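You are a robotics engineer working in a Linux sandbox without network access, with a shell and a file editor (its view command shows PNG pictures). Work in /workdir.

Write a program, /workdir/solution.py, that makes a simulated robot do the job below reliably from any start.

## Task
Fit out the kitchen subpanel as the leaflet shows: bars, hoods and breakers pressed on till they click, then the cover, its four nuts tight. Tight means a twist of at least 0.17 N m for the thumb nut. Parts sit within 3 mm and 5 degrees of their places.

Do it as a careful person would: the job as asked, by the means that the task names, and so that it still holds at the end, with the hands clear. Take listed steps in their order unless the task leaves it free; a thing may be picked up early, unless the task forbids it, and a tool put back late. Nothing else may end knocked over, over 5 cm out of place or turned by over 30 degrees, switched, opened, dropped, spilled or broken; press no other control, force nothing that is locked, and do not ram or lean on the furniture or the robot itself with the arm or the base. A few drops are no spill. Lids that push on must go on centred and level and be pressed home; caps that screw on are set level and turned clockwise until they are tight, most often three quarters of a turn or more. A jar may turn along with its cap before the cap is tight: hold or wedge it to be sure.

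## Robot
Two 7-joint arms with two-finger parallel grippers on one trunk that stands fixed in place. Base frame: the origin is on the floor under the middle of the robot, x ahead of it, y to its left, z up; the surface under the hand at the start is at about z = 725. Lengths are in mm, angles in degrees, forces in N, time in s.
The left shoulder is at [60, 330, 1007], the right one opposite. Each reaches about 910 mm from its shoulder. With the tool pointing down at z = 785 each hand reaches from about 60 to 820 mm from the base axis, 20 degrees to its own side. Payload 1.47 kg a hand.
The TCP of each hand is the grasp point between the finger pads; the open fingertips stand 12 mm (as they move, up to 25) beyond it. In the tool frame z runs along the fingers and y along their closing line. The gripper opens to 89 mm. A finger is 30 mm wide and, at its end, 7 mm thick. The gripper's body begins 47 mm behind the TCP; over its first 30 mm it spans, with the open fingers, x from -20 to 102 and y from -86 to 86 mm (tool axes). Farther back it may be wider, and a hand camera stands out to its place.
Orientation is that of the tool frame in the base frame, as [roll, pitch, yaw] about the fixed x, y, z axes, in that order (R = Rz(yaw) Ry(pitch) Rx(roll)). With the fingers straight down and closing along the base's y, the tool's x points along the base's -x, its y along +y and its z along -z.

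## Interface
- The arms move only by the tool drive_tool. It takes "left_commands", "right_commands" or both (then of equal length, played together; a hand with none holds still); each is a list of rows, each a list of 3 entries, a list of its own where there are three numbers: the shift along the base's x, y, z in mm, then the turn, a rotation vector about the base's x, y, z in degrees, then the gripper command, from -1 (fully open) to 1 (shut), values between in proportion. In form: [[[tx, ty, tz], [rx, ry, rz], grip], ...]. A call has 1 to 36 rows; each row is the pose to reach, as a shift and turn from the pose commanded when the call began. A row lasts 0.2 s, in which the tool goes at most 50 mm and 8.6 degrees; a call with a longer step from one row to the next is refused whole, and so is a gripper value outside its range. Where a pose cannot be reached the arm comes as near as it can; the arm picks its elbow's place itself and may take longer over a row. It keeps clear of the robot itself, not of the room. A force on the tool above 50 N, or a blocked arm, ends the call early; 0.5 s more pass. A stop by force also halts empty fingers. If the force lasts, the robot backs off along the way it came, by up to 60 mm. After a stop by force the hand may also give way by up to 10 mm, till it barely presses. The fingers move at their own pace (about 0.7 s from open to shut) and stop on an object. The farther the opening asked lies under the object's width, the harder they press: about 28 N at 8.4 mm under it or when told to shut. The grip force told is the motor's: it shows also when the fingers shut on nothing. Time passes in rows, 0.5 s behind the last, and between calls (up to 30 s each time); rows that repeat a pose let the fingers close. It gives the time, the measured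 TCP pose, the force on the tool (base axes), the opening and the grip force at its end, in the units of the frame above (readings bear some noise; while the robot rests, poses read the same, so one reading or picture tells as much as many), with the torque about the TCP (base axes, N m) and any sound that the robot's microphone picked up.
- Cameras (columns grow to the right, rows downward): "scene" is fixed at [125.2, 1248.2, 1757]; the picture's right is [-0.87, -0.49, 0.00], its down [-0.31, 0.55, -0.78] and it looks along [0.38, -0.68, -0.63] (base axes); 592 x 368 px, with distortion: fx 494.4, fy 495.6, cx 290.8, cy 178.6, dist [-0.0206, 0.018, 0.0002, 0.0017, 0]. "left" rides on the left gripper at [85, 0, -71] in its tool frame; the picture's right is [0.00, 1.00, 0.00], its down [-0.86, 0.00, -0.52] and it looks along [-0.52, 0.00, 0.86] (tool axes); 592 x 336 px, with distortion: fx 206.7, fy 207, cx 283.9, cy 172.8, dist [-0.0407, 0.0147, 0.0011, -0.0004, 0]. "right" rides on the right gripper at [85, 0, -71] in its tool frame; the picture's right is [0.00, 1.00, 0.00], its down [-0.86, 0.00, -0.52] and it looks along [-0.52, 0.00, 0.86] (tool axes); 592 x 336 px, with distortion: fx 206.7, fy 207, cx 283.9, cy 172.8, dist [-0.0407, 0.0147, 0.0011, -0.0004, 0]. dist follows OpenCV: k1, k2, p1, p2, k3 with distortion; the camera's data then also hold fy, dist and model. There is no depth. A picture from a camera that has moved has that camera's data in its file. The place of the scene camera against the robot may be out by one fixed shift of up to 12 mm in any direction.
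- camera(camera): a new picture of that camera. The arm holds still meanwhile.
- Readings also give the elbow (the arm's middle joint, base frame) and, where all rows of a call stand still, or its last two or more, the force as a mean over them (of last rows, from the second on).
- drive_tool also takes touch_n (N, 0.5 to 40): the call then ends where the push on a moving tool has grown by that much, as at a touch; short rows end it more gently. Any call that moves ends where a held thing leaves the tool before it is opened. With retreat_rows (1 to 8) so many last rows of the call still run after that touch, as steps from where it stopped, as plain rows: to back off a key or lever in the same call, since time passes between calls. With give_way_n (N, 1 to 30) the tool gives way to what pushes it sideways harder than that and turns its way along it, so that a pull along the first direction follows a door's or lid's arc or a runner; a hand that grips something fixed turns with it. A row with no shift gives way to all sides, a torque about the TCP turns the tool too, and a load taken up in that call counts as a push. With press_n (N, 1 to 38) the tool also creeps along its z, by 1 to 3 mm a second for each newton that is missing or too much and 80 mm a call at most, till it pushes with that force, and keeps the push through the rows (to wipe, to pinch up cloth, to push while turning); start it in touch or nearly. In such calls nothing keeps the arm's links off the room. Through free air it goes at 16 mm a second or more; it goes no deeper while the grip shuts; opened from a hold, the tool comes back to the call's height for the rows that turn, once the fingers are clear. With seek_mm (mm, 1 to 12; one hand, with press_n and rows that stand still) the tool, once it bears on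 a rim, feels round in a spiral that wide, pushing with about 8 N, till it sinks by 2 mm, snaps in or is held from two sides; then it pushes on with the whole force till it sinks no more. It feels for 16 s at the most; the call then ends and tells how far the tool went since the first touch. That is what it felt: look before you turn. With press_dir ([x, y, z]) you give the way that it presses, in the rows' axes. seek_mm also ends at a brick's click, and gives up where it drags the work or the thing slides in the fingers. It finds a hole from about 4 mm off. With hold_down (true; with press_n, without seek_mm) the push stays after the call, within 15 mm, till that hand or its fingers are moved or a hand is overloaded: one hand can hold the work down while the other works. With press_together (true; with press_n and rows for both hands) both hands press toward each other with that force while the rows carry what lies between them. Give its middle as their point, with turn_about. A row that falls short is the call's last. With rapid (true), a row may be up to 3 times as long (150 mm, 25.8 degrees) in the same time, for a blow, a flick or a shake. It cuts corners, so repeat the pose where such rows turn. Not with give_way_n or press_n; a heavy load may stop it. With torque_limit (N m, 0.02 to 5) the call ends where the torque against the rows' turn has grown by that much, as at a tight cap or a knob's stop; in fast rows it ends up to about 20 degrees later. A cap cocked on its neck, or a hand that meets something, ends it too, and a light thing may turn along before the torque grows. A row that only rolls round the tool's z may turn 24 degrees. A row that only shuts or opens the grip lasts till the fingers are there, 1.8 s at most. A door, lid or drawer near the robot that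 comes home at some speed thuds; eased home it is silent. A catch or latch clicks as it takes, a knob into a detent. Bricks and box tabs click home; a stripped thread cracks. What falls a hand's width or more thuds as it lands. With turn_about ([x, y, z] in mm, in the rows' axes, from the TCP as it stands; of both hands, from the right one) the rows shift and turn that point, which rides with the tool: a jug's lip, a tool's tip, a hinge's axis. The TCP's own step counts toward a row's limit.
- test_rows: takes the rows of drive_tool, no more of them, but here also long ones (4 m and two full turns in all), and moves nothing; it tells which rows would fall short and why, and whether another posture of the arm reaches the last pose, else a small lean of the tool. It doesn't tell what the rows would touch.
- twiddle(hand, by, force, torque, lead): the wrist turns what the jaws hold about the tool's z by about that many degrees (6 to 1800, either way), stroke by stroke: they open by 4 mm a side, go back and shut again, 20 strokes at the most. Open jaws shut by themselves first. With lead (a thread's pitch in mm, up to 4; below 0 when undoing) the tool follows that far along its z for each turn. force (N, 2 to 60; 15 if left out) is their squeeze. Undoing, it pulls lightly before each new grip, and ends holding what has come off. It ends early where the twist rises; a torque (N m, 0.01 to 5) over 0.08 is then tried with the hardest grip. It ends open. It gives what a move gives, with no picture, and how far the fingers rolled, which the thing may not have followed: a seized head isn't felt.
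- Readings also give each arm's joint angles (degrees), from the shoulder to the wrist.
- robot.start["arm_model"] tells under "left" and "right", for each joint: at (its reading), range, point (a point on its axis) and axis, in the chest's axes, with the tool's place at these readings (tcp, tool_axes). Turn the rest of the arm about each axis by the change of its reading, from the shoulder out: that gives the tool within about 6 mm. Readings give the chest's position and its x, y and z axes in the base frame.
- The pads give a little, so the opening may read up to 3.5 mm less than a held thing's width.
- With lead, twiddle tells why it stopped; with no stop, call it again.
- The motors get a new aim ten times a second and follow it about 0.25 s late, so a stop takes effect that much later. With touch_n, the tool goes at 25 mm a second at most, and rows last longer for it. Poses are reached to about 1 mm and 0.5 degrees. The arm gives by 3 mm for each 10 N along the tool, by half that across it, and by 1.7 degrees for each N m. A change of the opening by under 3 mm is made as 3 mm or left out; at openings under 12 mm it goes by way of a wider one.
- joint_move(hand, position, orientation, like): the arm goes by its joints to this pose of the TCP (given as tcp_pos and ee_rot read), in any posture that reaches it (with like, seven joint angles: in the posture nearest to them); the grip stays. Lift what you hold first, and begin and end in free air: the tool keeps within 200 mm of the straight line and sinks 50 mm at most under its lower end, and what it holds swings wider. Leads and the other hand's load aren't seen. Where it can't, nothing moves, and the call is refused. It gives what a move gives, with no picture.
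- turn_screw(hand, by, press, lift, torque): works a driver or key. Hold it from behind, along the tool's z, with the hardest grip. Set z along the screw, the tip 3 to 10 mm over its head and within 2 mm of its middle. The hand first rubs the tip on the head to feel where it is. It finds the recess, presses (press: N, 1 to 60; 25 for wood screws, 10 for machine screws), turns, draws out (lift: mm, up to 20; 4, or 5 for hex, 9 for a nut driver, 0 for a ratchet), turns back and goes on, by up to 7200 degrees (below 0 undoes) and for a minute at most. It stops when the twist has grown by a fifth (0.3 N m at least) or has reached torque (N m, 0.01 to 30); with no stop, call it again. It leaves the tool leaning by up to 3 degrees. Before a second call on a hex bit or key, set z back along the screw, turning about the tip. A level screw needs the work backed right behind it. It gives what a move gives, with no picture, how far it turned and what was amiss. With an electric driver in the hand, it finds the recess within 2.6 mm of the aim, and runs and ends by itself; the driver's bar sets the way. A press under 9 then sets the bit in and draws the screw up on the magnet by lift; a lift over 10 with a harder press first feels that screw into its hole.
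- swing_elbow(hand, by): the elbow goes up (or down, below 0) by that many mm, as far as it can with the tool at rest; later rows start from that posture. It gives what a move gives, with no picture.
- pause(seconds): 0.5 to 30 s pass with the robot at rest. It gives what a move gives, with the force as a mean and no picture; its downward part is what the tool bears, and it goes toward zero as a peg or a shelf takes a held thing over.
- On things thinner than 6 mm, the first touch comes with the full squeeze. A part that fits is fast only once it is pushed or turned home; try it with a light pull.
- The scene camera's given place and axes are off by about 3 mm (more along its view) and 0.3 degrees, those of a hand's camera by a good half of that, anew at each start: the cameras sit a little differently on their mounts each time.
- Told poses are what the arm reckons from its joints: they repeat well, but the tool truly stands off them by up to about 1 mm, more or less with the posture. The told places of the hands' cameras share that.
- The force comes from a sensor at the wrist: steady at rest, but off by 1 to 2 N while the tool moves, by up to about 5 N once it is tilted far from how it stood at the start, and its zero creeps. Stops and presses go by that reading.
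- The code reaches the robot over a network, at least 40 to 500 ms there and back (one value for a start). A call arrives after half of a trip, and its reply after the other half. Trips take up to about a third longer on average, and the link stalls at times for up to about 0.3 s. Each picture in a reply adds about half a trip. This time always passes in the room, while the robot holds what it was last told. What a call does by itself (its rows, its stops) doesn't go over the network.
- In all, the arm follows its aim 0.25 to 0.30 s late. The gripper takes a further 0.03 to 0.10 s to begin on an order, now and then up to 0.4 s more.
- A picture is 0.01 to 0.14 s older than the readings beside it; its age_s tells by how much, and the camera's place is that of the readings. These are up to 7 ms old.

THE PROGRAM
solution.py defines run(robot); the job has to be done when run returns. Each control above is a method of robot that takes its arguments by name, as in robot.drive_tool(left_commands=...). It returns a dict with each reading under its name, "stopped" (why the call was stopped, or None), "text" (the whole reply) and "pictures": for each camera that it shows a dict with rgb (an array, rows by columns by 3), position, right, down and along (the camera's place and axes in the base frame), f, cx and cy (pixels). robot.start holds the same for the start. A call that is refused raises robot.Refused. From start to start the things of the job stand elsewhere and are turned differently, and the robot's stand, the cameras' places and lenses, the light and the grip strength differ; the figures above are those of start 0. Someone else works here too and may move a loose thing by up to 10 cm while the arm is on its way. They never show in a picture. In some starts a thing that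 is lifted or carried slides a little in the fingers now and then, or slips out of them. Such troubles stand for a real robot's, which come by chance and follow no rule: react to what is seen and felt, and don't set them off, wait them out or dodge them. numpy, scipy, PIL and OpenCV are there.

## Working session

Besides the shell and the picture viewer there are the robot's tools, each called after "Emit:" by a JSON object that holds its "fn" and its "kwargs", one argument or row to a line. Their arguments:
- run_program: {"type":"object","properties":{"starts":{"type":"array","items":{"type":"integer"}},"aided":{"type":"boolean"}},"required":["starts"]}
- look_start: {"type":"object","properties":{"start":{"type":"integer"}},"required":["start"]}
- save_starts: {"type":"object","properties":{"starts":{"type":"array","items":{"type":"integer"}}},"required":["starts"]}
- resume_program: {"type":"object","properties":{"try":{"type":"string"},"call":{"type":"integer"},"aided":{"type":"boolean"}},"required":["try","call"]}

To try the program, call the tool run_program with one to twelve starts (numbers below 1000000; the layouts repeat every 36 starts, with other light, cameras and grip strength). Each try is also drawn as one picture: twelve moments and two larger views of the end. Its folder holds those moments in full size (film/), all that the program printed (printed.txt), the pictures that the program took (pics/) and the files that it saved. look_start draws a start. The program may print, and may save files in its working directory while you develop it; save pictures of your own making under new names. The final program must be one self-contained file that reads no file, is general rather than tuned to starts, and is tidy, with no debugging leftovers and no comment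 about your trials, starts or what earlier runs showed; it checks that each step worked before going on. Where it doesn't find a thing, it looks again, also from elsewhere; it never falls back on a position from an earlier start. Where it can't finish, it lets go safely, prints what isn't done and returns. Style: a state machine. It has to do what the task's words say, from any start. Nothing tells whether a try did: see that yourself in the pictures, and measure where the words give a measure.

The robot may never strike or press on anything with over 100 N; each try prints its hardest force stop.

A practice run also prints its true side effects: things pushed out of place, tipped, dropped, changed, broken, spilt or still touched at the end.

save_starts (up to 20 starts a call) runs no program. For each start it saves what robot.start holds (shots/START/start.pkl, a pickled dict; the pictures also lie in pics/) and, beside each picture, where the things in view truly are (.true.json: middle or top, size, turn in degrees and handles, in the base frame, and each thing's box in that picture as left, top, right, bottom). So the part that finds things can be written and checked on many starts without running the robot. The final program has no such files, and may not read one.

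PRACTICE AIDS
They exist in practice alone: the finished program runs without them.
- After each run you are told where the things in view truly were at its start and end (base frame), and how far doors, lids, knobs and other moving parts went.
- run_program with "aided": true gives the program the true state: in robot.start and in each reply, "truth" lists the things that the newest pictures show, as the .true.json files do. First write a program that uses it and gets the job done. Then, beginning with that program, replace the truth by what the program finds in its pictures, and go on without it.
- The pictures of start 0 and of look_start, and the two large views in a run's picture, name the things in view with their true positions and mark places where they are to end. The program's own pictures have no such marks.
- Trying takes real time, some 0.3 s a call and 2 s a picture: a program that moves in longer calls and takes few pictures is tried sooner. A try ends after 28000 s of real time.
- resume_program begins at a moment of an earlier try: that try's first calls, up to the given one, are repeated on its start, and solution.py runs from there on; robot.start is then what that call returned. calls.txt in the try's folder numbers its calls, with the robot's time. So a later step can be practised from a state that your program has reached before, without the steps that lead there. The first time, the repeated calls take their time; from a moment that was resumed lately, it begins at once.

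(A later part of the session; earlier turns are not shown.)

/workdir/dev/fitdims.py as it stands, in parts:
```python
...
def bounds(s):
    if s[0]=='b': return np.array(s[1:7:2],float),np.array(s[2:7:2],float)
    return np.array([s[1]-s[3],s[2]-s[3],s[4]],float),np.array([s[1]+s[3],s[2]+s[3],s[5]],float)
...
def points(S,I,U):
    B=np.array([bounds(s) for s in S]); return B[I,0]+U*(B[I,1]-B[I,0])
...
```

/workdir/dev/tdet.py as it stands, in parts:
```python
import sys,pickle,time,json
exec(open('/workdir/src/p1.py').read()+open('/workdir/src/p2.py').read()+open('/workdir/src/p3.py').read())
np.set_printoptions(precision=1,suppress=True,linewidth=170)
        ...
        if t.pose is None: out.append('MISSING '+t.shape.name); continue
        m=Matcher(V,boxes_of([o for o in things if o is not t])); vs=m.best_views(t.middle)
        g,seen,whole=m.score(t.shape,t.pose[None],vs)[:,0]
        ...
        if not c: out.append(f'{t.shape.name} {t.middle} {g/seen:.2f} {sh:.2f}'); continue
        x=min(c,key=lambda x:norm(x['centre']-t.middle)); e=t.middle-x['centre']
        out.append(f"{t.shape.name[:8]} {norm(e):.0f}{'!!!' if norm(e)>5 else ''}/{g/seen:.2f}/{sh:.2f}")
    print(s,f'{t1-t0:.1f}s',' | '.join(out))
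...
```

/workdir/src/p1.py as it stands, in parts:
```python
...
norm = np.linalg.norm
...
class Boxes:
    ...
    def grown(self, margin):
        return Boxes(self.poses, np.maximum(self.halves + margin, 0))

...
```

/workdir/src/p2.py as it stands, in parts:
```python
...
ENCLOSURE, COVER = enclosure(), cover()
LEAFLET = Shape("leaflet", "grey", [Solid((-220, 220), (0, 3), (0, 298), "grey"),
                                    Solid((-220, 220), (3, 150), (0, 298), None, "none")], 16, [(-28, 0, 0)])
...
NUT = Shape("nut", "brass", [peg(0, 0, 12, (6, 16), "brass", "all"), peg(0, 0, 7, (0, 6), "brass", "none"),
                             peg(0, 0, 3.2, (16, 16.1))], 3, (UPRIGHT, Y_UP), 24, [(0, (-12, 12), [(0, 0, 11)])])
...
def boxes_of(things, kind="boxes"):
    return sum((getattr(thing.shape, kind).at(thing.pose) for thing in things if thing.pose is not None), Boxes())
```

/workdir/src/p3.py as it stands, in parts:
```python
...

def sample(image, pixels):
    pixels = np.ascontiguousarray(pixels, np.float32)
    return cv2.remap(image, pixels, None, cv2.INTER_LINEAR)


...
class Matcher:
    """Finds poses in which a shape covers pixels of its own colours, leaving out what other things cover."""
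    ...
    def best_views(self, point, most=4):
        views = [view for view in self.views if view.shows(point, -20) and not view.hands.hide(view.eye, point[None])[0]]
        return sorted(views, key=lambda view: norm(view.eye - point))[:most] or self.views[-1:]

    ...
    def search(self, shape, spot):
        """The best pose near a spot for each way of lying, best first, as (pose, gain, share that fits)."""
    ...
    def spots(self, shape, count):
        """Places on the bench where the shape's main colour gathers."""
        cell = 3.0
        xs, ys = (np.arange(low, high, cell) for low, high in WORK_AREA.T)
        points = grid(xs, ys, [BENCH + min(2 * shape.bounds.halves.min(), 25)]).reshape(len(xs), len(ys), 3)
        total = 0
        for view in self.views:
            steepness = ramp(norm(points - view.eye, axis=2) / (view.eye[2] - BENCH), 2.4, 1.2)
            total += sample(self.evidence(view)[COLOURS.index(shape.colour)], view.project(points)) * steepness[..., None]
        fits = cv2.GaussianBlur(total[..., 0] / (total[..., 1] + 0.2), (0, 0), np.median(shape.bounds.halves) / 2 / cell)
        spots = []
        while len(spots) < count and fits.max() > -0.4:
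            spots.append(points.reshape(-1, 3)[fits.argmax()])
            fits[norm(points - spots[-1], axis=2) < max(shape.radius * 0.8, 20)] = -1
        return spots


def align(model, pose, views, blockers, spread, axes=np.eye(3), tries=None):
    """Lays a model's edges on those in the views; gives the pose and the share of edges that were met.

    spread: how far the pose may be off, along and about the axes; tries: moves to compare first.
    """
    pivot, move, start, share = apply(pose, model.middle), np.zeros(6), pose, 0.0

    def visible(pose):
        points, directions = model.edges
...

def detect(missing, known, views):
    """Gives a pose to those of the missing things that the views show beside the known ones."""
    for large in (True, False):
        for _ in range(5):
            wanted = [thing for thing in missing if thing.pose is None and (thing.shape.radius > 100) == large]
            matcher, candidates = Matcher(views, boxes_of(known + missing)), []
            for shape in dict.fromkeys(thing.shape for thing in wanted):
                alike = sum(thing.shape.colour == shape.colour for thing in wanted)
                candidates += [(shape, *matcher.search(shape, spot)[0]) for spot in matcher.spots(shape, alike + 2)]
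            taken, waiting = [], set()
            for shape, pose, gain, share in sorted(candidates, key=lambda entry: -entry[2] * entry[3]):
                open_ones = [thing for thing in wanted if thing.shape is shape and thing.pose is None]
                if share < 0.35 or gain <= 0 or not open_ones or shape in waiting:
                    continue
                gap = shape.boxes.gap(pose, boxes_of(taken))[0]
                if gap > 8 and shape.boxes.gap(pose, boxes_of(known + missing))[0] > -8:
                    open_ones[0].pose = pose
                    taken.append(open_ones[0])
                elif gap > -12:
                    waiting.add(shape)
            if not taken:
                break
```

```bash
cd /workdir; cat dev/ik.py dev/base.py dev/xc.py; cat dev/x5.py; python3 dev/tdet.py 0 1 2 3 2>&1 | grep -v Warn
```

```text
class Kin:
    """Closed-form kinematics of one arm, taken from the arm model; joint 7 spans the redundancy."""
    def __init__(s, m, chest):
        at = np.array(m['at']); P = np.array(m['point']) + chest; A = np.array(m['axis'])
        A = A / np.linalg.norm(A, axis=1)[:, None]
        R = np.eye(3); t = np.zeros(3); P0 = []; A0 = []
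        for i in range(7):
            p = R @ P[i] + t; a = R @ A[i]; P0.append(p); A0.append(a)
            Q = Rot.from_rotvec(-a * at[i], degrees=True).as_matrix()
            R = Q @ R; t = Q @ (t - p) + p
        tcp = R @ (np.array(m['tcp']) + chest) + t
        s.lim = np.array(m['range'], float)
        s.sign = np.sign(np.array(A0).sum(1))
        flat = np.array([1., 0., 1.])
        s.S = P0[0]; s.up = (P0[3] - P0[0]) * flat; s.fore = (P0[4] - P0[3]) * flat; s.hand = (tcp - P0[4]) * flat
    def fk(s, q):
        q = np.radians(np.asarray(q, float) * s.sign)
        R3 = rz(q[..., 0]) @ ry(q[..., 1]) @ rz(q[..., 2]); R4 = R3 @ ry(q[..., 3])
        R6 = R4 @ rz(q[..., 4]) @ ry(q[..., 5])
        E = s.S + R3 @ s.up; W = E + R4 @ s.fore
        return W + R6 @ s.hand, R6 @ rz(q[..., 6] + np.pi), E, W
    def ik(s, p, R, q7=np.arange(-171., 172., 3.)):
        q7 = np.radians(q7)
        R6 = R @ rz(-q7 - np.pi)
        v = p - R6 @ s.hand - s.S; d = np.linalg.norm(v, axis=-1)
        l1, l2 = np.linalg.norm(s.up), np.linalg.norm(s.fore)
        c = (d * d - l1 * l1 - l2 * l2) / (2 * l1 * l2)
        ok = np.abs(c) < 1
        q7, R6, v, d, c = q7[ok], R6[ok], v[ok], d[ok], c[ok]
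        q4 = np.arccos(c) + np.arctan2(s.up[0], s.up[2]) - np.arctan2(s.fore[0], s.fore[2])
        w3 = (s.up + ry(q4) @ s.fore) / d[:, None]; a3 = ry(q4)[..., 2]; v = v / d[:, None]
        cb = (w3 * a3).sum(-1)
        vx, vz = (v * R6[..., 0]).sum(-1), (v * R6[..., 2]).sum(-1)
        k = cb / np.maximum(np.hypot(vx, vz), 1e-9); ok = np.abs(k) < 1
        q7, R6, v, q4, w3, a3, vx, vz, k = (x[ok] for x in (q7, R6, v, q4, w3, a3, vx, vz, k))
        def frame(a, b):
            n = np.cross(a, b); n /= np.linalg.norm(n, axis=-1, keepdims=True)
            return np.stack([a, n, np.cross(a, n)], -1)
        out = []
        for sg in (1, -1):
            q6 = -(np.arctan2(vx, vz) + sg * np.arccos(k))
            a5 = np.cos(q6)[:, None] * R6[..., 2] - np.sin(q6)[:, None] * R6[..., 0]
            R3 = frame(v, a5) @ frame(w3, a3).swapaxes(-1, -2)
            M = (R3 @ ry(q4)).swapaxes(-1, -2) @ R6
            q5 = np.arctan2(-M[:, 0, 1], M[:, 1, 1])
            for f in (1, -1):
                q2 = f * np.arccos(np.clip(R3[:, 2, 2], -1, 1))
                q1 = np.arctan2(f * R3[:, 1, 2], f * R3[:, 0, 2]); q3 = np.arctan2(f * R3[:, 2, 1], -f * R3[:, 2, 0])
                out.append(np.stack([q1, q2, q3, q4, q5, (q6 + np.pi) % (2 * np.pi) - np.pi, q7], -1))
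        q = np.degrees(np.concatenate(out)) * s.sign
        return q[((q > s.lim[:, 0] + 3) & (q < s.lim[:, 1] - 3)).all(1)]
    def cost(s, q):
        E = s.fk(q)[2]
        margin = np.minimum(q - s.lim[:, 0], s.lim[:, 1] - q)
        return (np.maximum(0, 35 - margin) ** 2).sum(-1) / 300 + (np.maximum(0, 50 - q[..., 3]) / 12) ** 2 + (q[..., 4] / 60) ** 2 + (np.maximum(0, 1120 - E[..., 2]) / 50) ** 2
def rz(a):
    c, n, o = np.cos(a), np.sin(a), np.zeros(np.shape(a))
    return np.stack([c, -n, o, n, c, o, o, o, o + 1], -1).reshape(np.shape(a) + (3, 3))
def ry(a):
    c, n, o = np.cos(a), np.sin(a), np.zeros(np.shape(a))
    return np.stack([c, o, n, o, o + 1, o, -n, o, c], -1).reshape(np.shape(a) + (3, 3))

class Rig2(Rig):
    def __init__(s, robot):
        Rig.__init__(s, robot)
        m = robot.start.get('arm_model') or ARM
        s.kin = {h: Kin(m[h], np.array(robot.start['chest position'])) for h in ('left', 'right')}
    def jmove(s, h, p, R):
        k = s.kin[h]; q = k.ik(np.array(p, float), R)
        if not len(q): print('no ik', h, p); return None
        q0 = np.array(s.last[h + '_joint angles'])
        c = k.cost(q) + (((q - q0) / 150) ** 2).sum(1); q = q[np.argmin(c)]
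        try:
            r = s.keep(s.r.joint_move(hand=h, position=[float(x) for x in p], orientation=Rot.from_matrix(R).as_euler('xyz', degrees=True).tolist(), like=q.tolist()))
        except s.r.Refused as e:
            print('refused', e); return None
        p1, R1 = s.pose(h)
        print('jmove', h, np.round(p, 1), 'err', np.round(p1 - p, 1), round(np.degrees(Rot.from_matrix(R1 @ R.T).magnitude()), 1), r['stopped'], 'asked', np.round(q), 'got', r[h + '_joint angles'], r['t'])
        return r
    def jcam(s, h, c, R):
        return s.jmove(h, np.array(c, float) - R @ CAM_P, R)
def tool(yaw, tilt=0.):
    """camera side at azimuth yaw (deg); tilt>0 makes the camera look more straight down"""
    return Rz(yaw + 180) @ Ry(tilt) @ DOWN
def look_R(eye, target, yaw):
    """tool orientation whose camera axis runs from eye to target, camera side toward azimuth yaw"""
    a = np.array(target, float) - eye; a /= np.linalg.norm(a)
    r = Rz(yaw + 180) @ np.array([0, 1., 0]); r = r - a * (r @ a); r /= np.linalg.norm(r)
    C = np.stack([r, np.cross(a, r), a], 1)
    T = np.array([[0, 1., 0], [-0.8560, 0, -0.5170], [-0.5170, 0, 0.8560]]).T
    return Rot.from_matrix(C @ T.T).as_matrix()
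import numpy as np, pickle, time
from scipy.spatial.transform import Rotation as Rot

def Rx(a): return Rot.from_euler('x', a, degrees=True).as_matrix()
def Ry(a): return Rot.from_euler('y', a, degrees=True).as_matrix()
def Rz(a): return Rot.from_euler('z', a, degrees=True).as_matrix()
DOWN = np.diag([-1., 1., -1.])
CAM_P = np.array([85., 0, -71.])
def rpy(e): return Rot.from_euler('xyz', e, degrees=True).as_matrix()

class Rig:
    def __init__(s, robot):
        s.r = robot; s.last = robot.start
        s.grip = {'left': -1., 'right': -1.}
        s.shots = []
    def pose(s, h):
        return np.array(s.last[h + '_tcp_pos'], float), rpy(s.last[h + '_ee_rot'])
    def keep(s, r):
        s.last = {**s.last, **r}; return r
    def move(s, h, p=None, R=None, grip=None, step=40., turn=7., hold=0, **kw):
        p0, R0 = s.pose(h)
        p = p0 if p is None else np.array(p, float); R = R0 if R is None else R
        if grip is not None: s.grip[h] = grip
        rv = Rot.from_matrix(R @ R0.T).as_rotvec(degrees=True); d = p - p0
        n = int(max(1, np.ceil(np.linalg.norm(d) / step), np.ceil(np.linalg.norm(rv) / turn)))
        if n + hold > 36:
            s.move(h, p0 + d / 2, Rot.from_rotvec(rv / 2, degrees=True).as_matrix() @ R0, None, step, turn, **kw)
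            return s.move(h, p, R, None, step, turn, hold, **kw)
        rows = [[(d * min(1, k / n)).tolist(), (rv * min(1, k / n)).tolist(), s.grip[h]] for k in range(1, n + 1 + hold)]
        r = s.keep(s.r.drive_tool(**{h + '_commands': rows}, **kw))
        p1, R1 = s.pose(h)
        print('move', h, np.round(p, 1), 'err', np.round(p1 - p, 1), round(np.degrees(Rot.from_matrix(R1 @ R.T).magnitude()), 1), r['stopped'], 'F', r[h + '_contact_force'], 'open', r[h + '_opening'], list(r.get('pictures', {})), 'q', r[h + '_joint angles'])
        return r
    def cam(s, c, tag=''):
        r = s.keep(s.r.camera(camera=c))
        p = dict(r['pictures'][c]); p['tag'] = tag; p['cam'] = c; p['truth'] = r.get('truth')
        p['read'] = {k: v for k, v in s.last.items() if k not in ('pictures', 'truth', 'arm_model')}
        s.shots.append(p); return p
    def save(s):
        pickle.dump(s.shots, open('shots.pkl', 'wb'))
    def cam_at(s, h, c, R, **kw):
        return s.move(h, np.array(c, float) - R @ CAM_P, R, **kw)
def G(op): return 1 - 2 * op / 88.8
def tip(op): return np.sqrt(55**2 - (op / 2 - 9)**2) - 30
def show(tag, r, h='left'):
    skip = ('right_', 'chest', 'left_joint', 'left_elbow', 'left joints', 'right joints', 'left_ee') if h == 'left' else ('left_', 'chest', 'right_joint', 'right_elbow', 'left joints', 'right joints')
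    print('>>', tag, ' | '.join(l for l in r['text'].split('\n') if not l.startswith(skip)))
def press(g, h, n, rows=6, **kw):
    r = g.keep(g.r.drive_tool(**{h + '_commands': [[[0, 0, 0], [0, 0, 0], g.grip[h]]] * rows}, press_n=n, **kw)); show('press %s' % n, r, h); return r
import sys
def T4(R, p):
    T = np.eye(4); T[:3, :3] = R; T[:3, 3] = p; return T
def grasp(tipc, a, x, w):
    a = np.array(a, float); x = np.array(x, float); return T4(np.stack([x, np.cross(a, x), a], 1), np.array(tipc) - a * tip(w))
def run(robot):
    sys.stdout = open('log.txt', 'w')
    g = Rig2(robot)
    P = T4(Rz(1) @ np.array([[1, 0, 0], [0, 0, 1], [0, -1, 0.]]).T, [459.5, 243.7, 734])
    g1 = grasp([-36, -6.5, 11], [0, -1, 0], [1, 0, 0], 22)
    A = P @ g1
    g.jmove('right', [400, -350, 950], tool(0))
    g.jmove('left', A[:3, 3] + [0, 0, 110], A[:3, :3]); g.move('left', A[:3, 3] + [0, 0, 20], A[:3, :3], grip=G(40)); g.move('left', A[:3, 3], A[:3, :3], hold=1)
    r = g.move('left', grip=1); show('grip', r); print(list(r.keys())); g.move('left', A[:3, 3] + [0, 0, 130], A[:3, :3])
    H = T4(Rx(-45) @ P[:3, :3], [520, -20, 870]); A = H @ g1
    g.move('left', A[:3, 3], A[:3, :3], hold=1)
    g2 = grasp([10, 0, 3], [0, 0, -1], [1, 0, 0], 18); B = H @ g2
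    g.move('right', B[:3, 3] - 70 * B[:3, 2], B[:3, :3], grip=G(34), hold=1); g.cam('right', 'ho'); g.cam('left', 'ho')
    for dx in (0, -5, -10, -15, -25):
        d = 70 * B[:3, 2] + [dx, 0, 0]
        r = robot.test_rows(right_commands=[[(d * k / 7).tolist(), [0, 0, 0], G(34)] for k in range(1, 8)]); print(dx, r['text'][:600], [k for k in r if 'short' in k])
    show('in', g.move('right', B[:3, 3], B[:3, :3], touch_n=5, step=5), 'right'); g.cam('right', 'ho'); g.cam('left', 'ho')
    show('grip', g.move('right', grip=1), 'right'); show('open', g.move('left', grip=G(36)))
    g.move('left', A[:3, 3] - 90 * A[:3, 2], A[:3, :3]); g.cam('right', 'held')
    g.move('left', [400, 350, 950], tool(0))
    B = T4(np.eye(3), [460, 233, 725]) @ g2
    g.move('right', B[:3, 3] + [0, 0, 100], B[:3, :3]); g.cam('right', 'held')
    show('down', g.move('right', B[:3, 3] - [0, 0, 5], B[:3, :3], touch_n=4, step=5), 'right'); g.move('right', grip=G(40)); g.move('right', B[:3, 3] + [0, 0, 100], B[:3, :3]); g.cam('right', 'after')
    # finger pictures at several openings, in front of the bench
    g.move('right', [420, -350, 950], tool(0))
    for h, p in (('left', [480, 700, 800]),):
        g.move(h, [p[0], p[1], 900], tool(0, 25))
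        for op in (88.8, 70, 50, 30, 15):
            g.move(h, grip=G(op), hold=1); g.cam(h, 'fingers')
    g.save(); sys.stdout.flush()
  if not c: out.append(f'{t.shape.name} {t.middle} {g/seen:.2f} {sh:.2f}'); continue
0 5.5s enclosur 8!!!/0.92/0.55 | leaflet [932.2 187.1 857.3] nan 0.00 | neutral  4/0.89/0.34 | MISSING ground bar | hood 2/0.82/0.78 | hood 2/0.81/0.47 | double b 3/0.87/0.72 | ground f 996!!!/0.95/0.10 | ground f 2/0.80/0.58 | single b 2/0.88/0.71 | single b 2/0.86/0.72 | single b 3/0.89/0.75 | single b 2/0.86/0.65 | cover 3/0.98/0.91 | nut 2/0.82/0.62 | nut 288!!!/0.79/0.54 | nut 3/0.72/0.66 | nut 3/0.72/0.58
1 5.6s enclosur 6!!!/0.89/0.57 | leaflet [947.9 393.2 857.3] nan 0.00 | neutral  4/0.86/0.36 | ground b 2/0.85/0.70 | hood 2/0.83/0.60 | hood 3/0.78/0.64 | double b 4/0.77/0.51 | ground f 4/0.75/0.45 | ground f 2/0.58/0.51 | single b 1/0.85/0.68 | single b 3/0.83/0.66 | single b 4/0.81/0.63 | single b 2/0.77/0.48 | cover 4/0.96/0.80 | nut 2/0.80/0.51 | nut 2/0.76/0.54 | nut 78!!!/0.71/0.41 | nut 4/0.69/0.54
2 5.2s enclosur 4/0.93/0.54 | leaflet [935.  174.2 857.3] nan 0.00 | neutral  5/0.89/0.65 | ground b 5!!!/0.56/0.66 | hood 4/0.82/0.62 | hood 3/0.79/0.42 | double b 4/0.78/0.73 | ground f 964!!!/0.96/0.21 | ground f 4/0.87/0.78 | single b 4/0.93/0.80 | single b 3/0.81/0.60 | single b 3/0.85/0.72 | single b 4/0.79/0.59 | cover 6!!!/0.91/0.76 | nut 2/0.70/0.52 | nut 171!!!/0.68/0.43 | nut 3/0.66/0.63 | nut 3/0.79/0.55
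3 5.1s enclosur 10!!!/0.94/0.56 | leaflet [929.5 178.8 857.3] nan 0.00 | neutral  290!!!/0.71/0.13 | ground b 5!!!/0.71/0.55 | hood 4/0.88/0.86 | hood 5/0.77/0.51 | double b 3/0.87/0.74 | ground f 1005!!!/0.96/0.29 | ground f 4/0.80/0.77 | single b 2/0.92/0.78 | single b 4/0.89/0.42 | single b 2/0.89/0.50 | single b 4/0.79/0.45 | cover 4/0.96/0.91 | nut 5!!!/0.78/0.49 | nut 79!!!/0.76/0.53 | nut 5/0.78/0.55 | nut 4/0.71/0.52
```

View /workdir/v/det0.png

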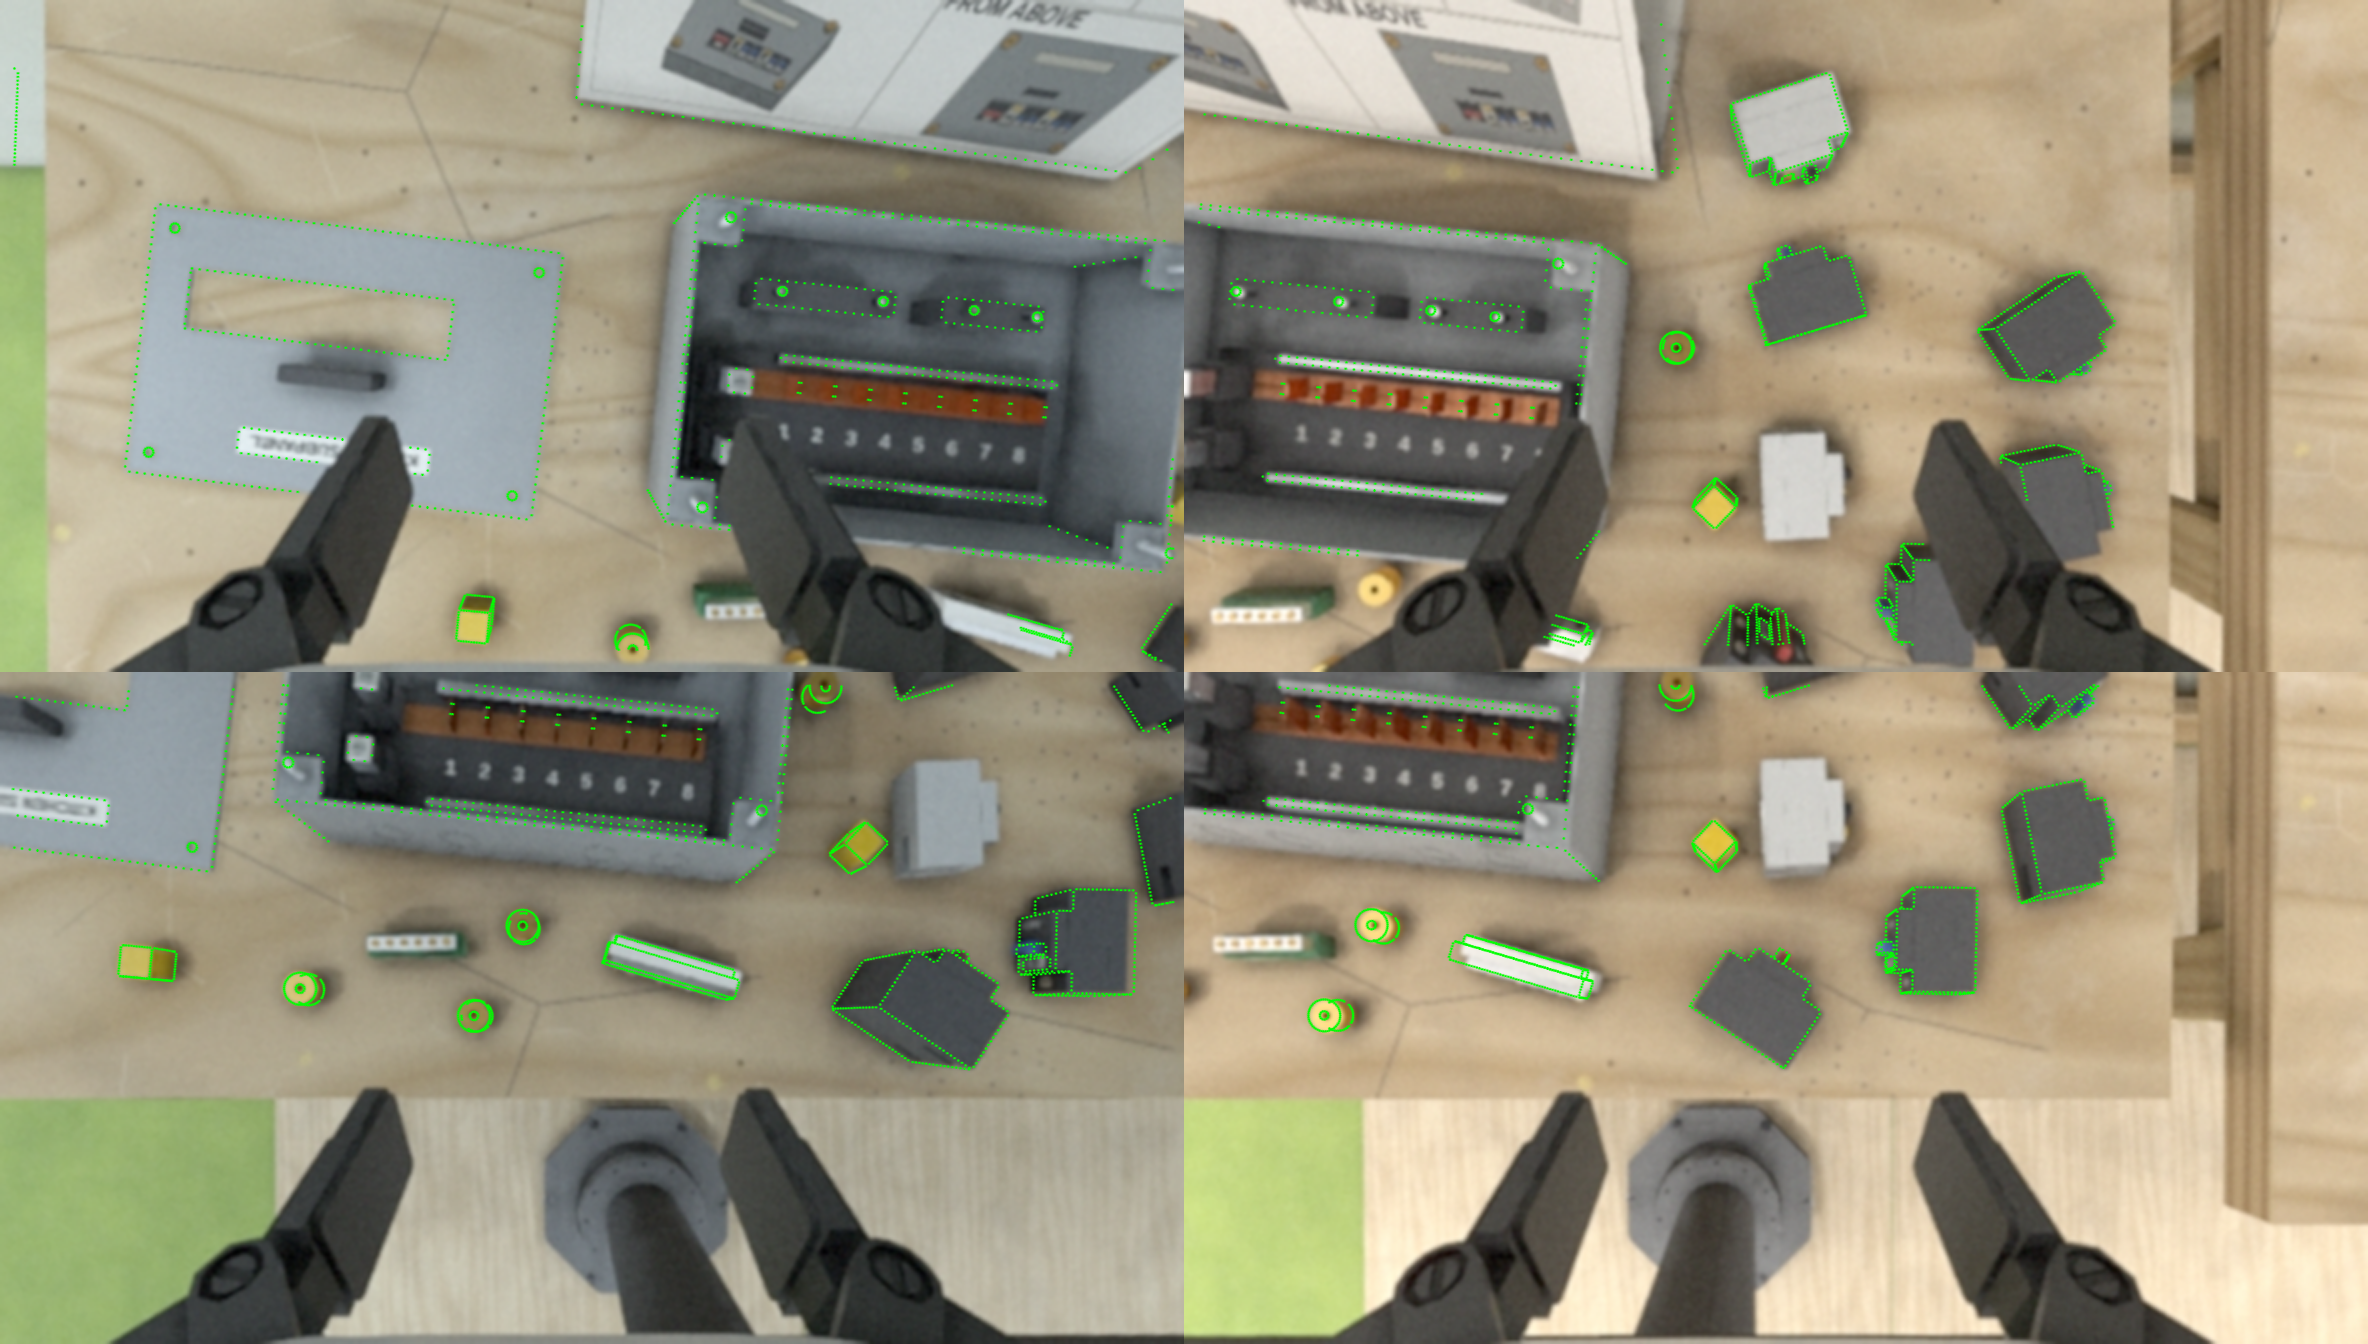

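```bash
cd /workdir; python3 - <<'E'
s=open('src/p3.py').read()
old=s[s.index("        fits = cv2.GaussianBlur(total[..., 0]"):s.index("def align(")]
new='''        fits, blur = total[..., 0] / (total[..., 1] + 0.2), np.median(shape.bounds.halves) / 2 / cell
        fits = np.where(total[..., 1] > 0.1, fits + 1, 0).astype(np.float32)
        fits = cv2.GaussianBlur(fits, (0, 0), blur) - cv2.GaussianBlur(fits, (0, 0), 4 * blur) * (shape.radius < 100)
        spots = []
        while len(spots) < count and fits.max() > 0.15:
            spots.append(points.reshape(-1, 3)[fits.argmax()])
            fits[norm(points - spots[-1], axis=2) < max(shape.radius * 0.8, 20)] = 0
        return spots


'''
s=s.replace(old,new)
old=s[s.index("def detect("):]
new='''def detect(missing, known, views):
    """Gives a pose to those of the missing things that the views show beside the known ones."""
    for large in (True, False):
        for _ in range(5):
            wanted = [thing for thing in missing if thing.pose is None and (thing.shape.radius > 100) == large]
            matcher, candidates = Matcher(views, boxes_of(known + missing)), []
            for shape in dict.fromkeys(thing.shape for thing in wanted):
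                alike = sum(thing.shape.colour == shape.colour for thing in wanted)
                for spot in matcher.spots(shape, alike + (1 if large else 4)):
                    pose, gain, share = matcher.search(shape, spot)[0]
                    if share > 0.35:
                        near = matcher.best_views(spot)
                        pose, met = align(shape, pose, near, matcher.others.grown(-0.5), LYING)
                        candidates += [(gain * share, shape, pose)] * (met > 0.3 or shape is LEAFLET)
            taken, waiting = [], set()
            for _, shape, pose in sorted(candidates, key=lambda entry: -entry[0]):
                open_ones = [thing for thing in wanted if thing.shape is shape and thing.pose is None]
                if not open_ones or shape in waiting:
                    continue
                gap = shape.boxes.gap(pose, boxes_of(taken))[0]
                if gap > 8 and shape.boxes.gap(pose, boxes_of(known + missing))[0] > -8:
                    open_ones[0].pose = pose
                    taken.append(open_ones[0])
                elif gap > -12:
                    waiting.add(shape)
            if not taken:
                break


'''
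s=s.replace(old,new)
s=s.replace("def sample(image","LYING = (5, 5, 1, 0.05, 0.05, 5)\n\n\ndef sample(image")
open('src/p3.py','w').write(s)
s=open('dev/tdet.py').read()
s=s.replace("vs=m.best_views(t.middle)","vs=m.best_views(t.middle*[1,1,0]+[0,0,740])").replace("e=t.middle-x['centre']","e=(t.middle-x['centre'])*[1,1,t.shape is not ENCLOSURE]")
s=s.replace("""out.append(f"{t.shape.name[:8]} {norm(e):.0f}{'!!!' if norm(e)>5 else ''}/{g/seen:.2f}/{sh:.2f}")""","""out.append(f"{t.shape.name[:3]} {norm(e):.0f}{'!!!' if norm(e)>6 and t.shape is not NUT else ''}/{g/seen*10:.0f}/{sh*10:.0f}")""")
open('dev/tdet.py','w').write(s)
E
(python3 dev/tdet.py 0 1 2 3 4 5 > /tmp/a.txt 2>&1 &  python3 dev/tdet.py 6 7 8 9 10 11 > /tmp/b.txt 2>&1; wait); cat /tmp/a.txt /tmp/b.txt
```

```text
Traceback (most recent call last):
  File "/workdir/dev/tdet.py", line 27, in <module>
    detect(things,[],V); t1=time.time()
    ~~~~~~^^^^^^^^^^^^^
  File "<string>", line 629, in detect
TypeError: can't multiply sequence by non-int of type 'numpy.bool'
Traceback (most recent call last):
  File "/workdir/dev/tdet.py", line 27, in <module>
    detect(things,[],V); t1=time.time()
    ~~~~~~^^^^^^^^^^^^^
  File "<string>", line 629, in detect
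TypeError: can't multiply sequence by non-int of type 'numpy.bool'
```

```bash
cd /workdir; python3 - <<'E'
s=open('src/p3.py').read()
s=s.replace("""                        candidates += [(gain * share, shape, pose)] * (met > 0.3 or shape is LEAFLET)
""","""                        if met > 0.3 or shape is LEAFLET:
                            candidates.append((gain * share, shape, pose))
""")
open('src/p3.py','w').write(s)
E
export OMP_NUM_THREADS=1 OPENBLAS_NUM_THREADS=1; (python3 dev/tdet.py 0 1 2 3 4 5 > /tmp/a.txt 2>&1 &  python3 dev/tdet.py 6 7 8 9 10 11 > /tmp/b.txt 2>&1; wait); cat /tmp/a.txt /tmp/b.txt
```

```text
0 6.5s enc 1/9/6 | leaflet [929.7 184.7 858. ] 0.87 0.85 | neu 5/8/4 | gro 2/4/6 | hoo 2/8/8 | hoo 3/8/5 | dou 3/9/7 | gro 3/8/6 | gro 2/8/7 | sin 2/9/7 | sin 2/9/7 | sin 3/9/8 | sin 3/9/7 | cov 3/10/9 | nut 2/8/6 | nut 288/8/6 | nut 3/8/6 | nut 3/8/6
1 6.3s enc 1/9/6 | leaflet [946.8 391.3 856. ] 0.87 0.88 | neu 4/9/4 | gro 2/8/7 | hoo 4/8/6 | hoo 4/8/7 | dou 5/8/5 | gro 5/8/5 | gro 2/6/5 | sin 1/8/7 | sin 4/8/7 | sin 4/8/6 | sin 3/8/5 | cov 5/9/8 | nut 2/8/5 | nut 2/8/5 | nut 78/7/4 | nut 4/7/6
2 6.4s enc 3/9/5 | leaflet [935.6 172.1 858. ] 0.84 0.43 | neu 5/9/7 | gro 6/7/7 | hoo 4/8/6 | hoo 4/8/5 | dou 4/8/8 | gro 4/9/8 | gro 3/7/6 | sin 4/9/8 | sin 3/8/6 | sin 3/8/7 | sin 4/8/6 | cov 7!!!/10/9 | nut 3/7/5 | nut 171/7/4 | nut 3/8/5 | nut 4/8/7
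3 6.2s enc 4/9/6 | leaflet [928.3 177.1 857.9] 0.86 0.81 | neu 4/9/6 | gro 5/7/5 | hoo 4/9/9 | hoo 5/7/6 | dou 4/9/8 | gro 4/8/8 | gro 5/9/7 | sin 3/9/8 | sin 4/9/4 | sin 3/9/6 | sin 4/9/5 | cov 520!!!/9/4 | nut 5/8/5 | nut 79/8/5 | nut 5/8/6 | nut 4/7/5
4 7.2s enc 1/9/6 | leaflet [910.2 943.3 857.3] 0.94 0.84 | neu 4/4/4 | gro 2/8/7 | hoo 1/8/7 | hoo 2/8/8 | dou 2/9/8 | gro 1/8/6 | gro 2/7/8 | sin 2/9/7 | sin 2/9/7 | sin 0/9/8 | sin 2/9/8 | cov 481!!!/8/4 | nut 59/8/5 | nut 3/8/6 | nut 3/8/6 | nut 3/8/6
5 7.3s enc 2/9/6 | leaflet [932.2 187.6 857. ] 0.85 0.42 | neu 3/9/7 | gro 3/9/7 | hoo 2/9/9 | hoo 2/7/6 | dou 2/7/6 | gro 1/8/6 | gro 3/9/6 | sin 1/9/7 | sin 2/9/6 | sin 3/9/7 | sin 3/8/6 | cov 3/10/9 | nut 147/7/6 | nut 3/8/7 | nut 3/8/7 | nut 3/7/6
6 6.4s enc 1/9/6 | leaflet [923.8 247.  857.7] 0.88 0.85 | neu 2/9/6 | gro 2/9/8 | hoo 1/9/8 | hoo 1/8/8 | dou 1/9/8 | gro 2/9/6 | gro 1/8/7 | sin 2/9/7 | sin 1/9/8 | sin 2/9/7 | sin 3/9/7 | cov 0/10/9 | nut 52/8/8 | nut 2/8/6 | nut 1/8/7 | nut 2/8/7
7 7.2s enc 2/9/6 | leaflet [934.  346.8 857.3] 0.85 0.36 | neu 3/9/7 | gro 2/8/7 | hoo 3/8/7 | hoo 2/8/9 | dou 3/8/7 | gro 5/7/7 | gro 4/8/6 | sin 4/9/7 | sin 3/9/7 | sin 5/9/6 | sin 4/9/7 | cov 2/9/9 | nut 2/8/7 | nut 1/7/6 | nut 3/7/5 | nut 127/8/5
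8 6.0s enc 2/9/6 | leaflet [933.4 197.8 857.4] 0.90 0.86 | neu 2/9/6 | gro 3/8/7 | hoo 3/8/7 | hoo 3/8/8 | dou 2/9/7 | gro 3/8/5 | gro 953!!!/9/4 | sin 2/9/7 | sin 3/8/8 | sin 2/9/7 | sin 3/8/7 | cov 3/10/9 | nut 3/8/6 | nut 3/8/7 | nut 3/8/6 | nut 251/7/6
9 5.9s enc 2/9/4 | leaflet [927.3 938.5 857.2] 0.93 0.86 | neu 3/7/3 | MISSING ground bar | hoo 4/8/7 | hoo 4/7/5 | dou 3/8/7 | gro 4/8/6 | gro 4/8/7 | sin 4/9/8 | sin 4/9/6 | sin 3/9/5 | sin 3/8/5 | cov 2/10/9 | nut 160/9/7 | nut 4/7/6 | nut 2/7/5 | nut 2/5/4
10 6.7s enc 1/9/6 | leaflet [930.  192.1 856.5] 0.92 0.31 | neu 7!!!/8/3 | gro 3/8/7 | hoo 4/8/7 | hoo 3/5/6 | dou 3/9/7 | gro 4/9/6 | gro 880!!!/9/4 | sin 3/9/7 | sin 3/9/6 | sin 3/9/6 | sin 3/9/7 | cov 2/10/9 | nut 50/7/5 | nut 4/8/7 | nut 2/7/6 | nut 4/8/5
11 7.5s enc 0/9/6 | leaflet [919.7 310.4 856.2] 0.88 0.78 | MISSING neutral bar | MISSING ground bar | hoo 1/7/7 | hoo 1/7/7 | dou 2/9/8 | gro 1/8/7 | gro 2/8/6 | sin 1/9/7 | sin 2/9/8 | sin 2/9/6 | sin 1/9/7 | cov 3/10/9 | nut 248/9/7 | nut 2/8/7 | nut 4/8/7 | nut 1/7/5
```

```bash
cd /workdir; python3 - <<'E'
import cv2,numpy as np
a=[cv2.imread(f'v/det{s}.png') for s in (9,11)]
cv2.imwrite('v/a.png',np.vstack([x[672:1150] for x in a]))
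E
```

```text
(no output)
```

View /workdir/v/a.png

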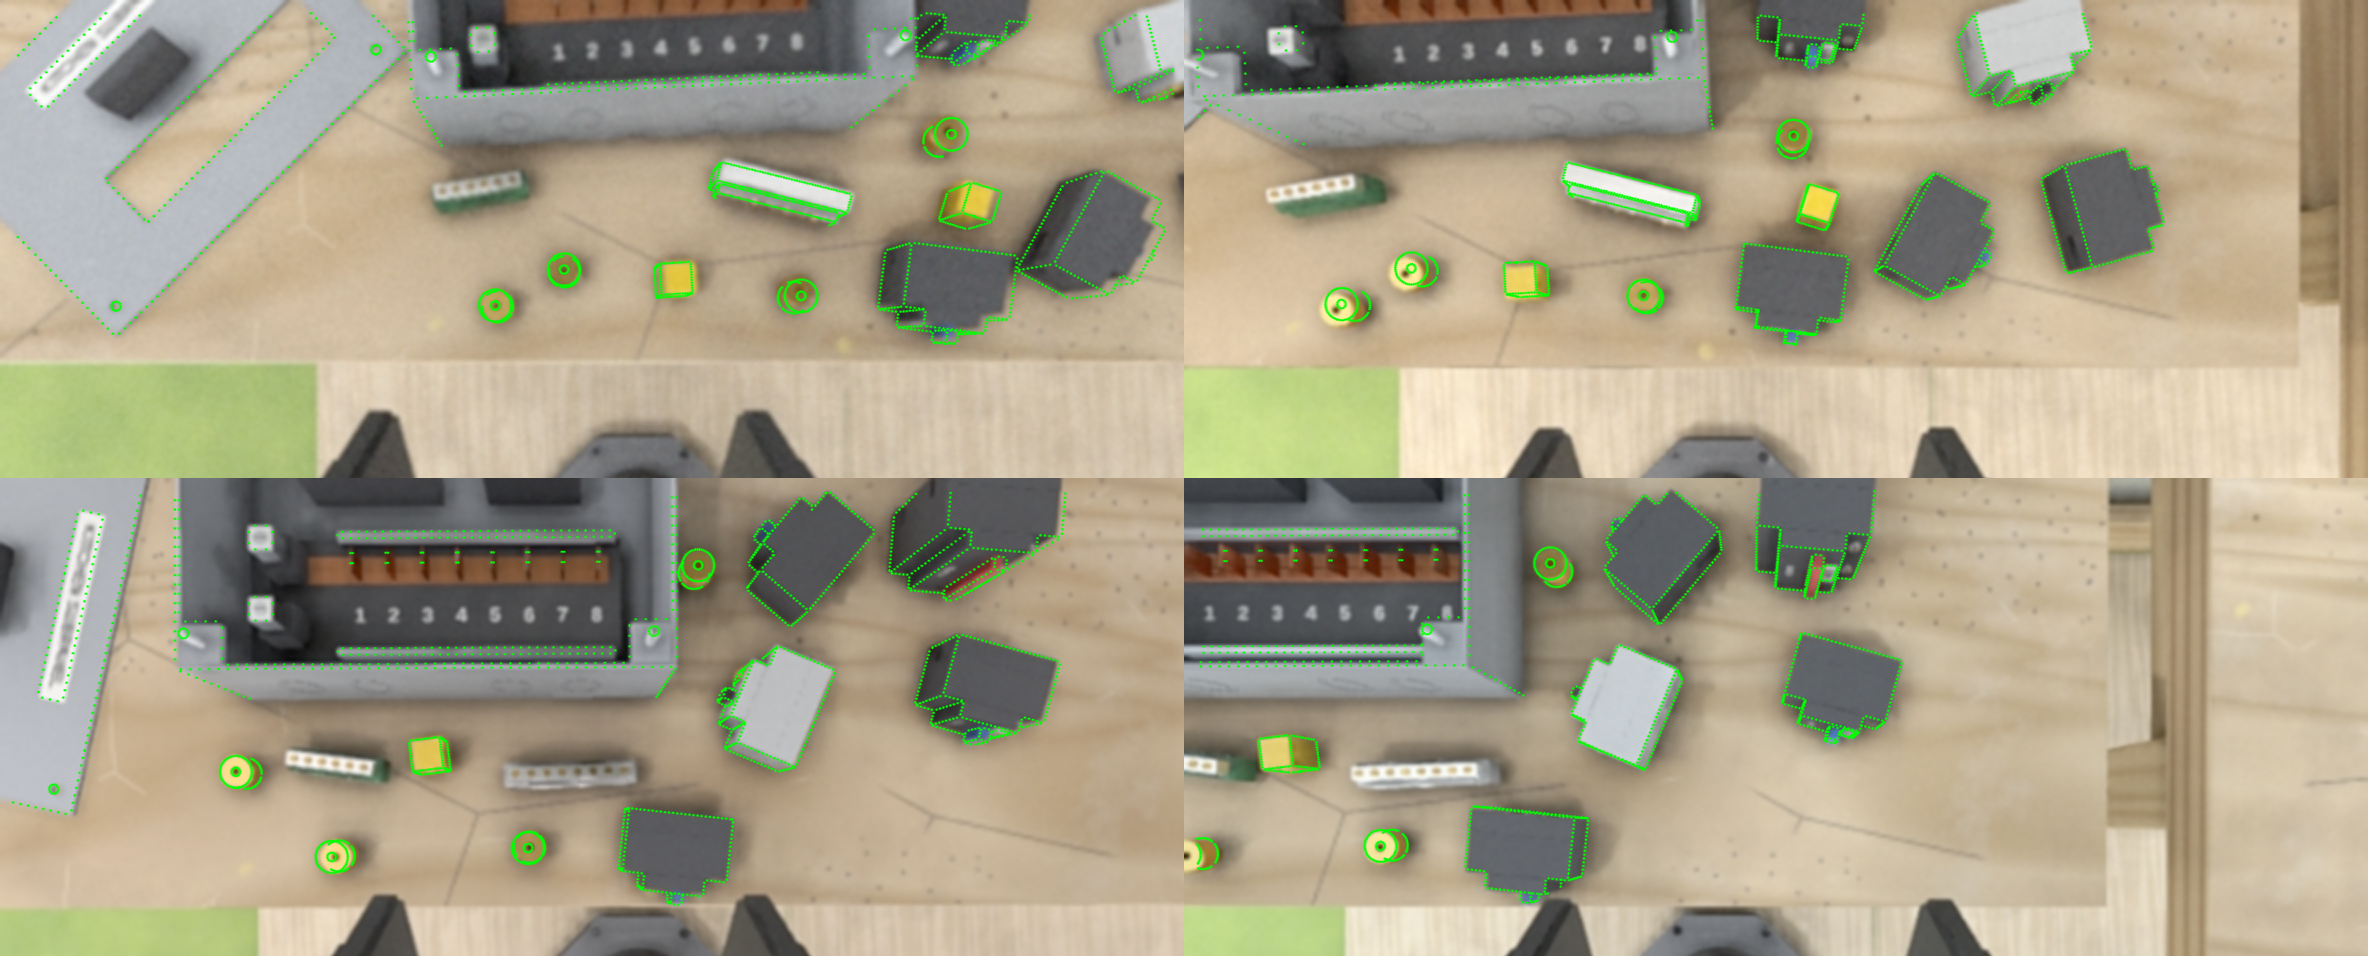

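```bash
cd /workdir; python3 - <<'E'
import pickle,glob
for f in sorted(glob.glob('runs/00[4-9]*/shots.pkl')+glob.glob('runs/011*/shots.pkl')):
    S=pickle.load(open(f,'rb')); print(f,[(i,p['cam'][0],p['tag']) for i,p in enumerate(S)])
E
```

```text
runs/004_start7/shots.pkl [(0, 'l', 'leaf'), (1, 'l', 'leaf'), (2, 'l', 'leaf'), (3, 'l', 'top'), (4, 's', '')]
runs/005_start32/shots.pkl [(0, 'l', 'encl'), (1, 'l', 'encl'), (2, 'l', 'encl'), (3, 'l', 'encl'), (4, 'l', 'encl'), (5, 'l', 'encl'), (6, 'l', 'encl'), (7, 'l', 'encl'), (8, 'l', 'encl'), (9, 'l', 'encl'), (10, 'l', 'encl'), (11, 'l', 'encl'), (12, 'l', 'encl'), (13, 'l', 'encl'), (14, 'l', 'encl'), (15, 'l', 'encl'), (16, 'r', 'grip'), (17, 'r', 'grip'), (18, 'r', 'grip'), (19, 'r', 'grip'), (20, 'r', 'grip')]
runs/006_start32/shots.pkl [(0, 'l', 'single'), (1, 'l', 'single'), (2, 'l', 'single'), (3, 'l', 'single'), (4, 'l', 'single'), (5, 'l', 'single'), (6, 'l', 'ground fault'), (7, 'l', 'ground fault'), (8, 'l', 'ground fault'), (9, 'l', 'ground fault'), (10, 'l', 'ground fault'), (11, 'l', 'single'), (12, 'l', 'single'), (13, 'l', 'single'), (14, 'l', 'single'), (15, 'l', 'single'), (16, 'l', 'neutral'), (17, 'l', 'neutral'), (18, 'l', 'neutral'), (19, 'l', 'neutral'), (20, 'l', 'ground bar'), (21, 'l', 'ground bar'), (22, 'l', 'ground bar'), (23, 'l', 'ground bar'), (24, 'l', 'thumb'), (25, 'l', 'thumb'), (26, 'l', 'cover'), (27, 'l', 'cover'), (28, 'l', 'cover'), (29, 'l', 'cover')]
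runs/007_start32/shots.pkl [(0, 'l', 'gripped'), (1, 'l', 'hover'), (2, 'l', 'after'), (3, 'l', 'gripped'), (4, 'l', 'hover'), (5, 'l', 'after'), (6, 'l', 'gripped'), (7, 'l', 'hover'), (8, 'l', 'after'), (9, 'l', 'gripped'), (10, 'l', 'hover'), (11, 'l', 'after')]
runs/008_start32/shots.pkl [(0, 'l', 'after'), (1, 'l', 'gripped'), (2, 'l', 'hover'), (3, 'l', 'after')]
runs/009_start32/shots.pkl [(0, 'l', 'after'), (1, 'l', 'wall')]
runs/011_start32/shots.pkl [(0, 'r', 'ho'), (1, 'l', 'ho'), (2, 'r', 'ho'), (3, 'l', 'ho'), (4, 'r', 'held'), (5, 'r', 'held'), (6, 'r', 'after'), (7, 'l', 'fingers'), (8, 'l', 'fingers'), (9, 'l', 'fingers'), (10, 'l', 'fingers'), (11, 'l', 'fingers')]
```

```bash
cd /workdir; python3 - <<'E'
import pickle,cv2,numpy as np
def L(r,i): return pickle.load(open(f'runs/{r}_start32/shots.pkl','rb'))[i]['rgb'][...,::-1]
ims=[L('011',0),L('011',2),L('011',4),L('011',6),L('006',16),L('006',17),L('006',20),L('006',21),L('007',1)]
ims=[cv2.resize(x[40:300,120:450],None,fx=2,fy=2,interpolation=cv2.INTER_CUBIC) for x in ims]
cv2.imwrite('v/a.png',np.vstack([np.hstack(ims[k:k+3]) for k in (0,3,6)]))
E
```

```text
(no output)
```

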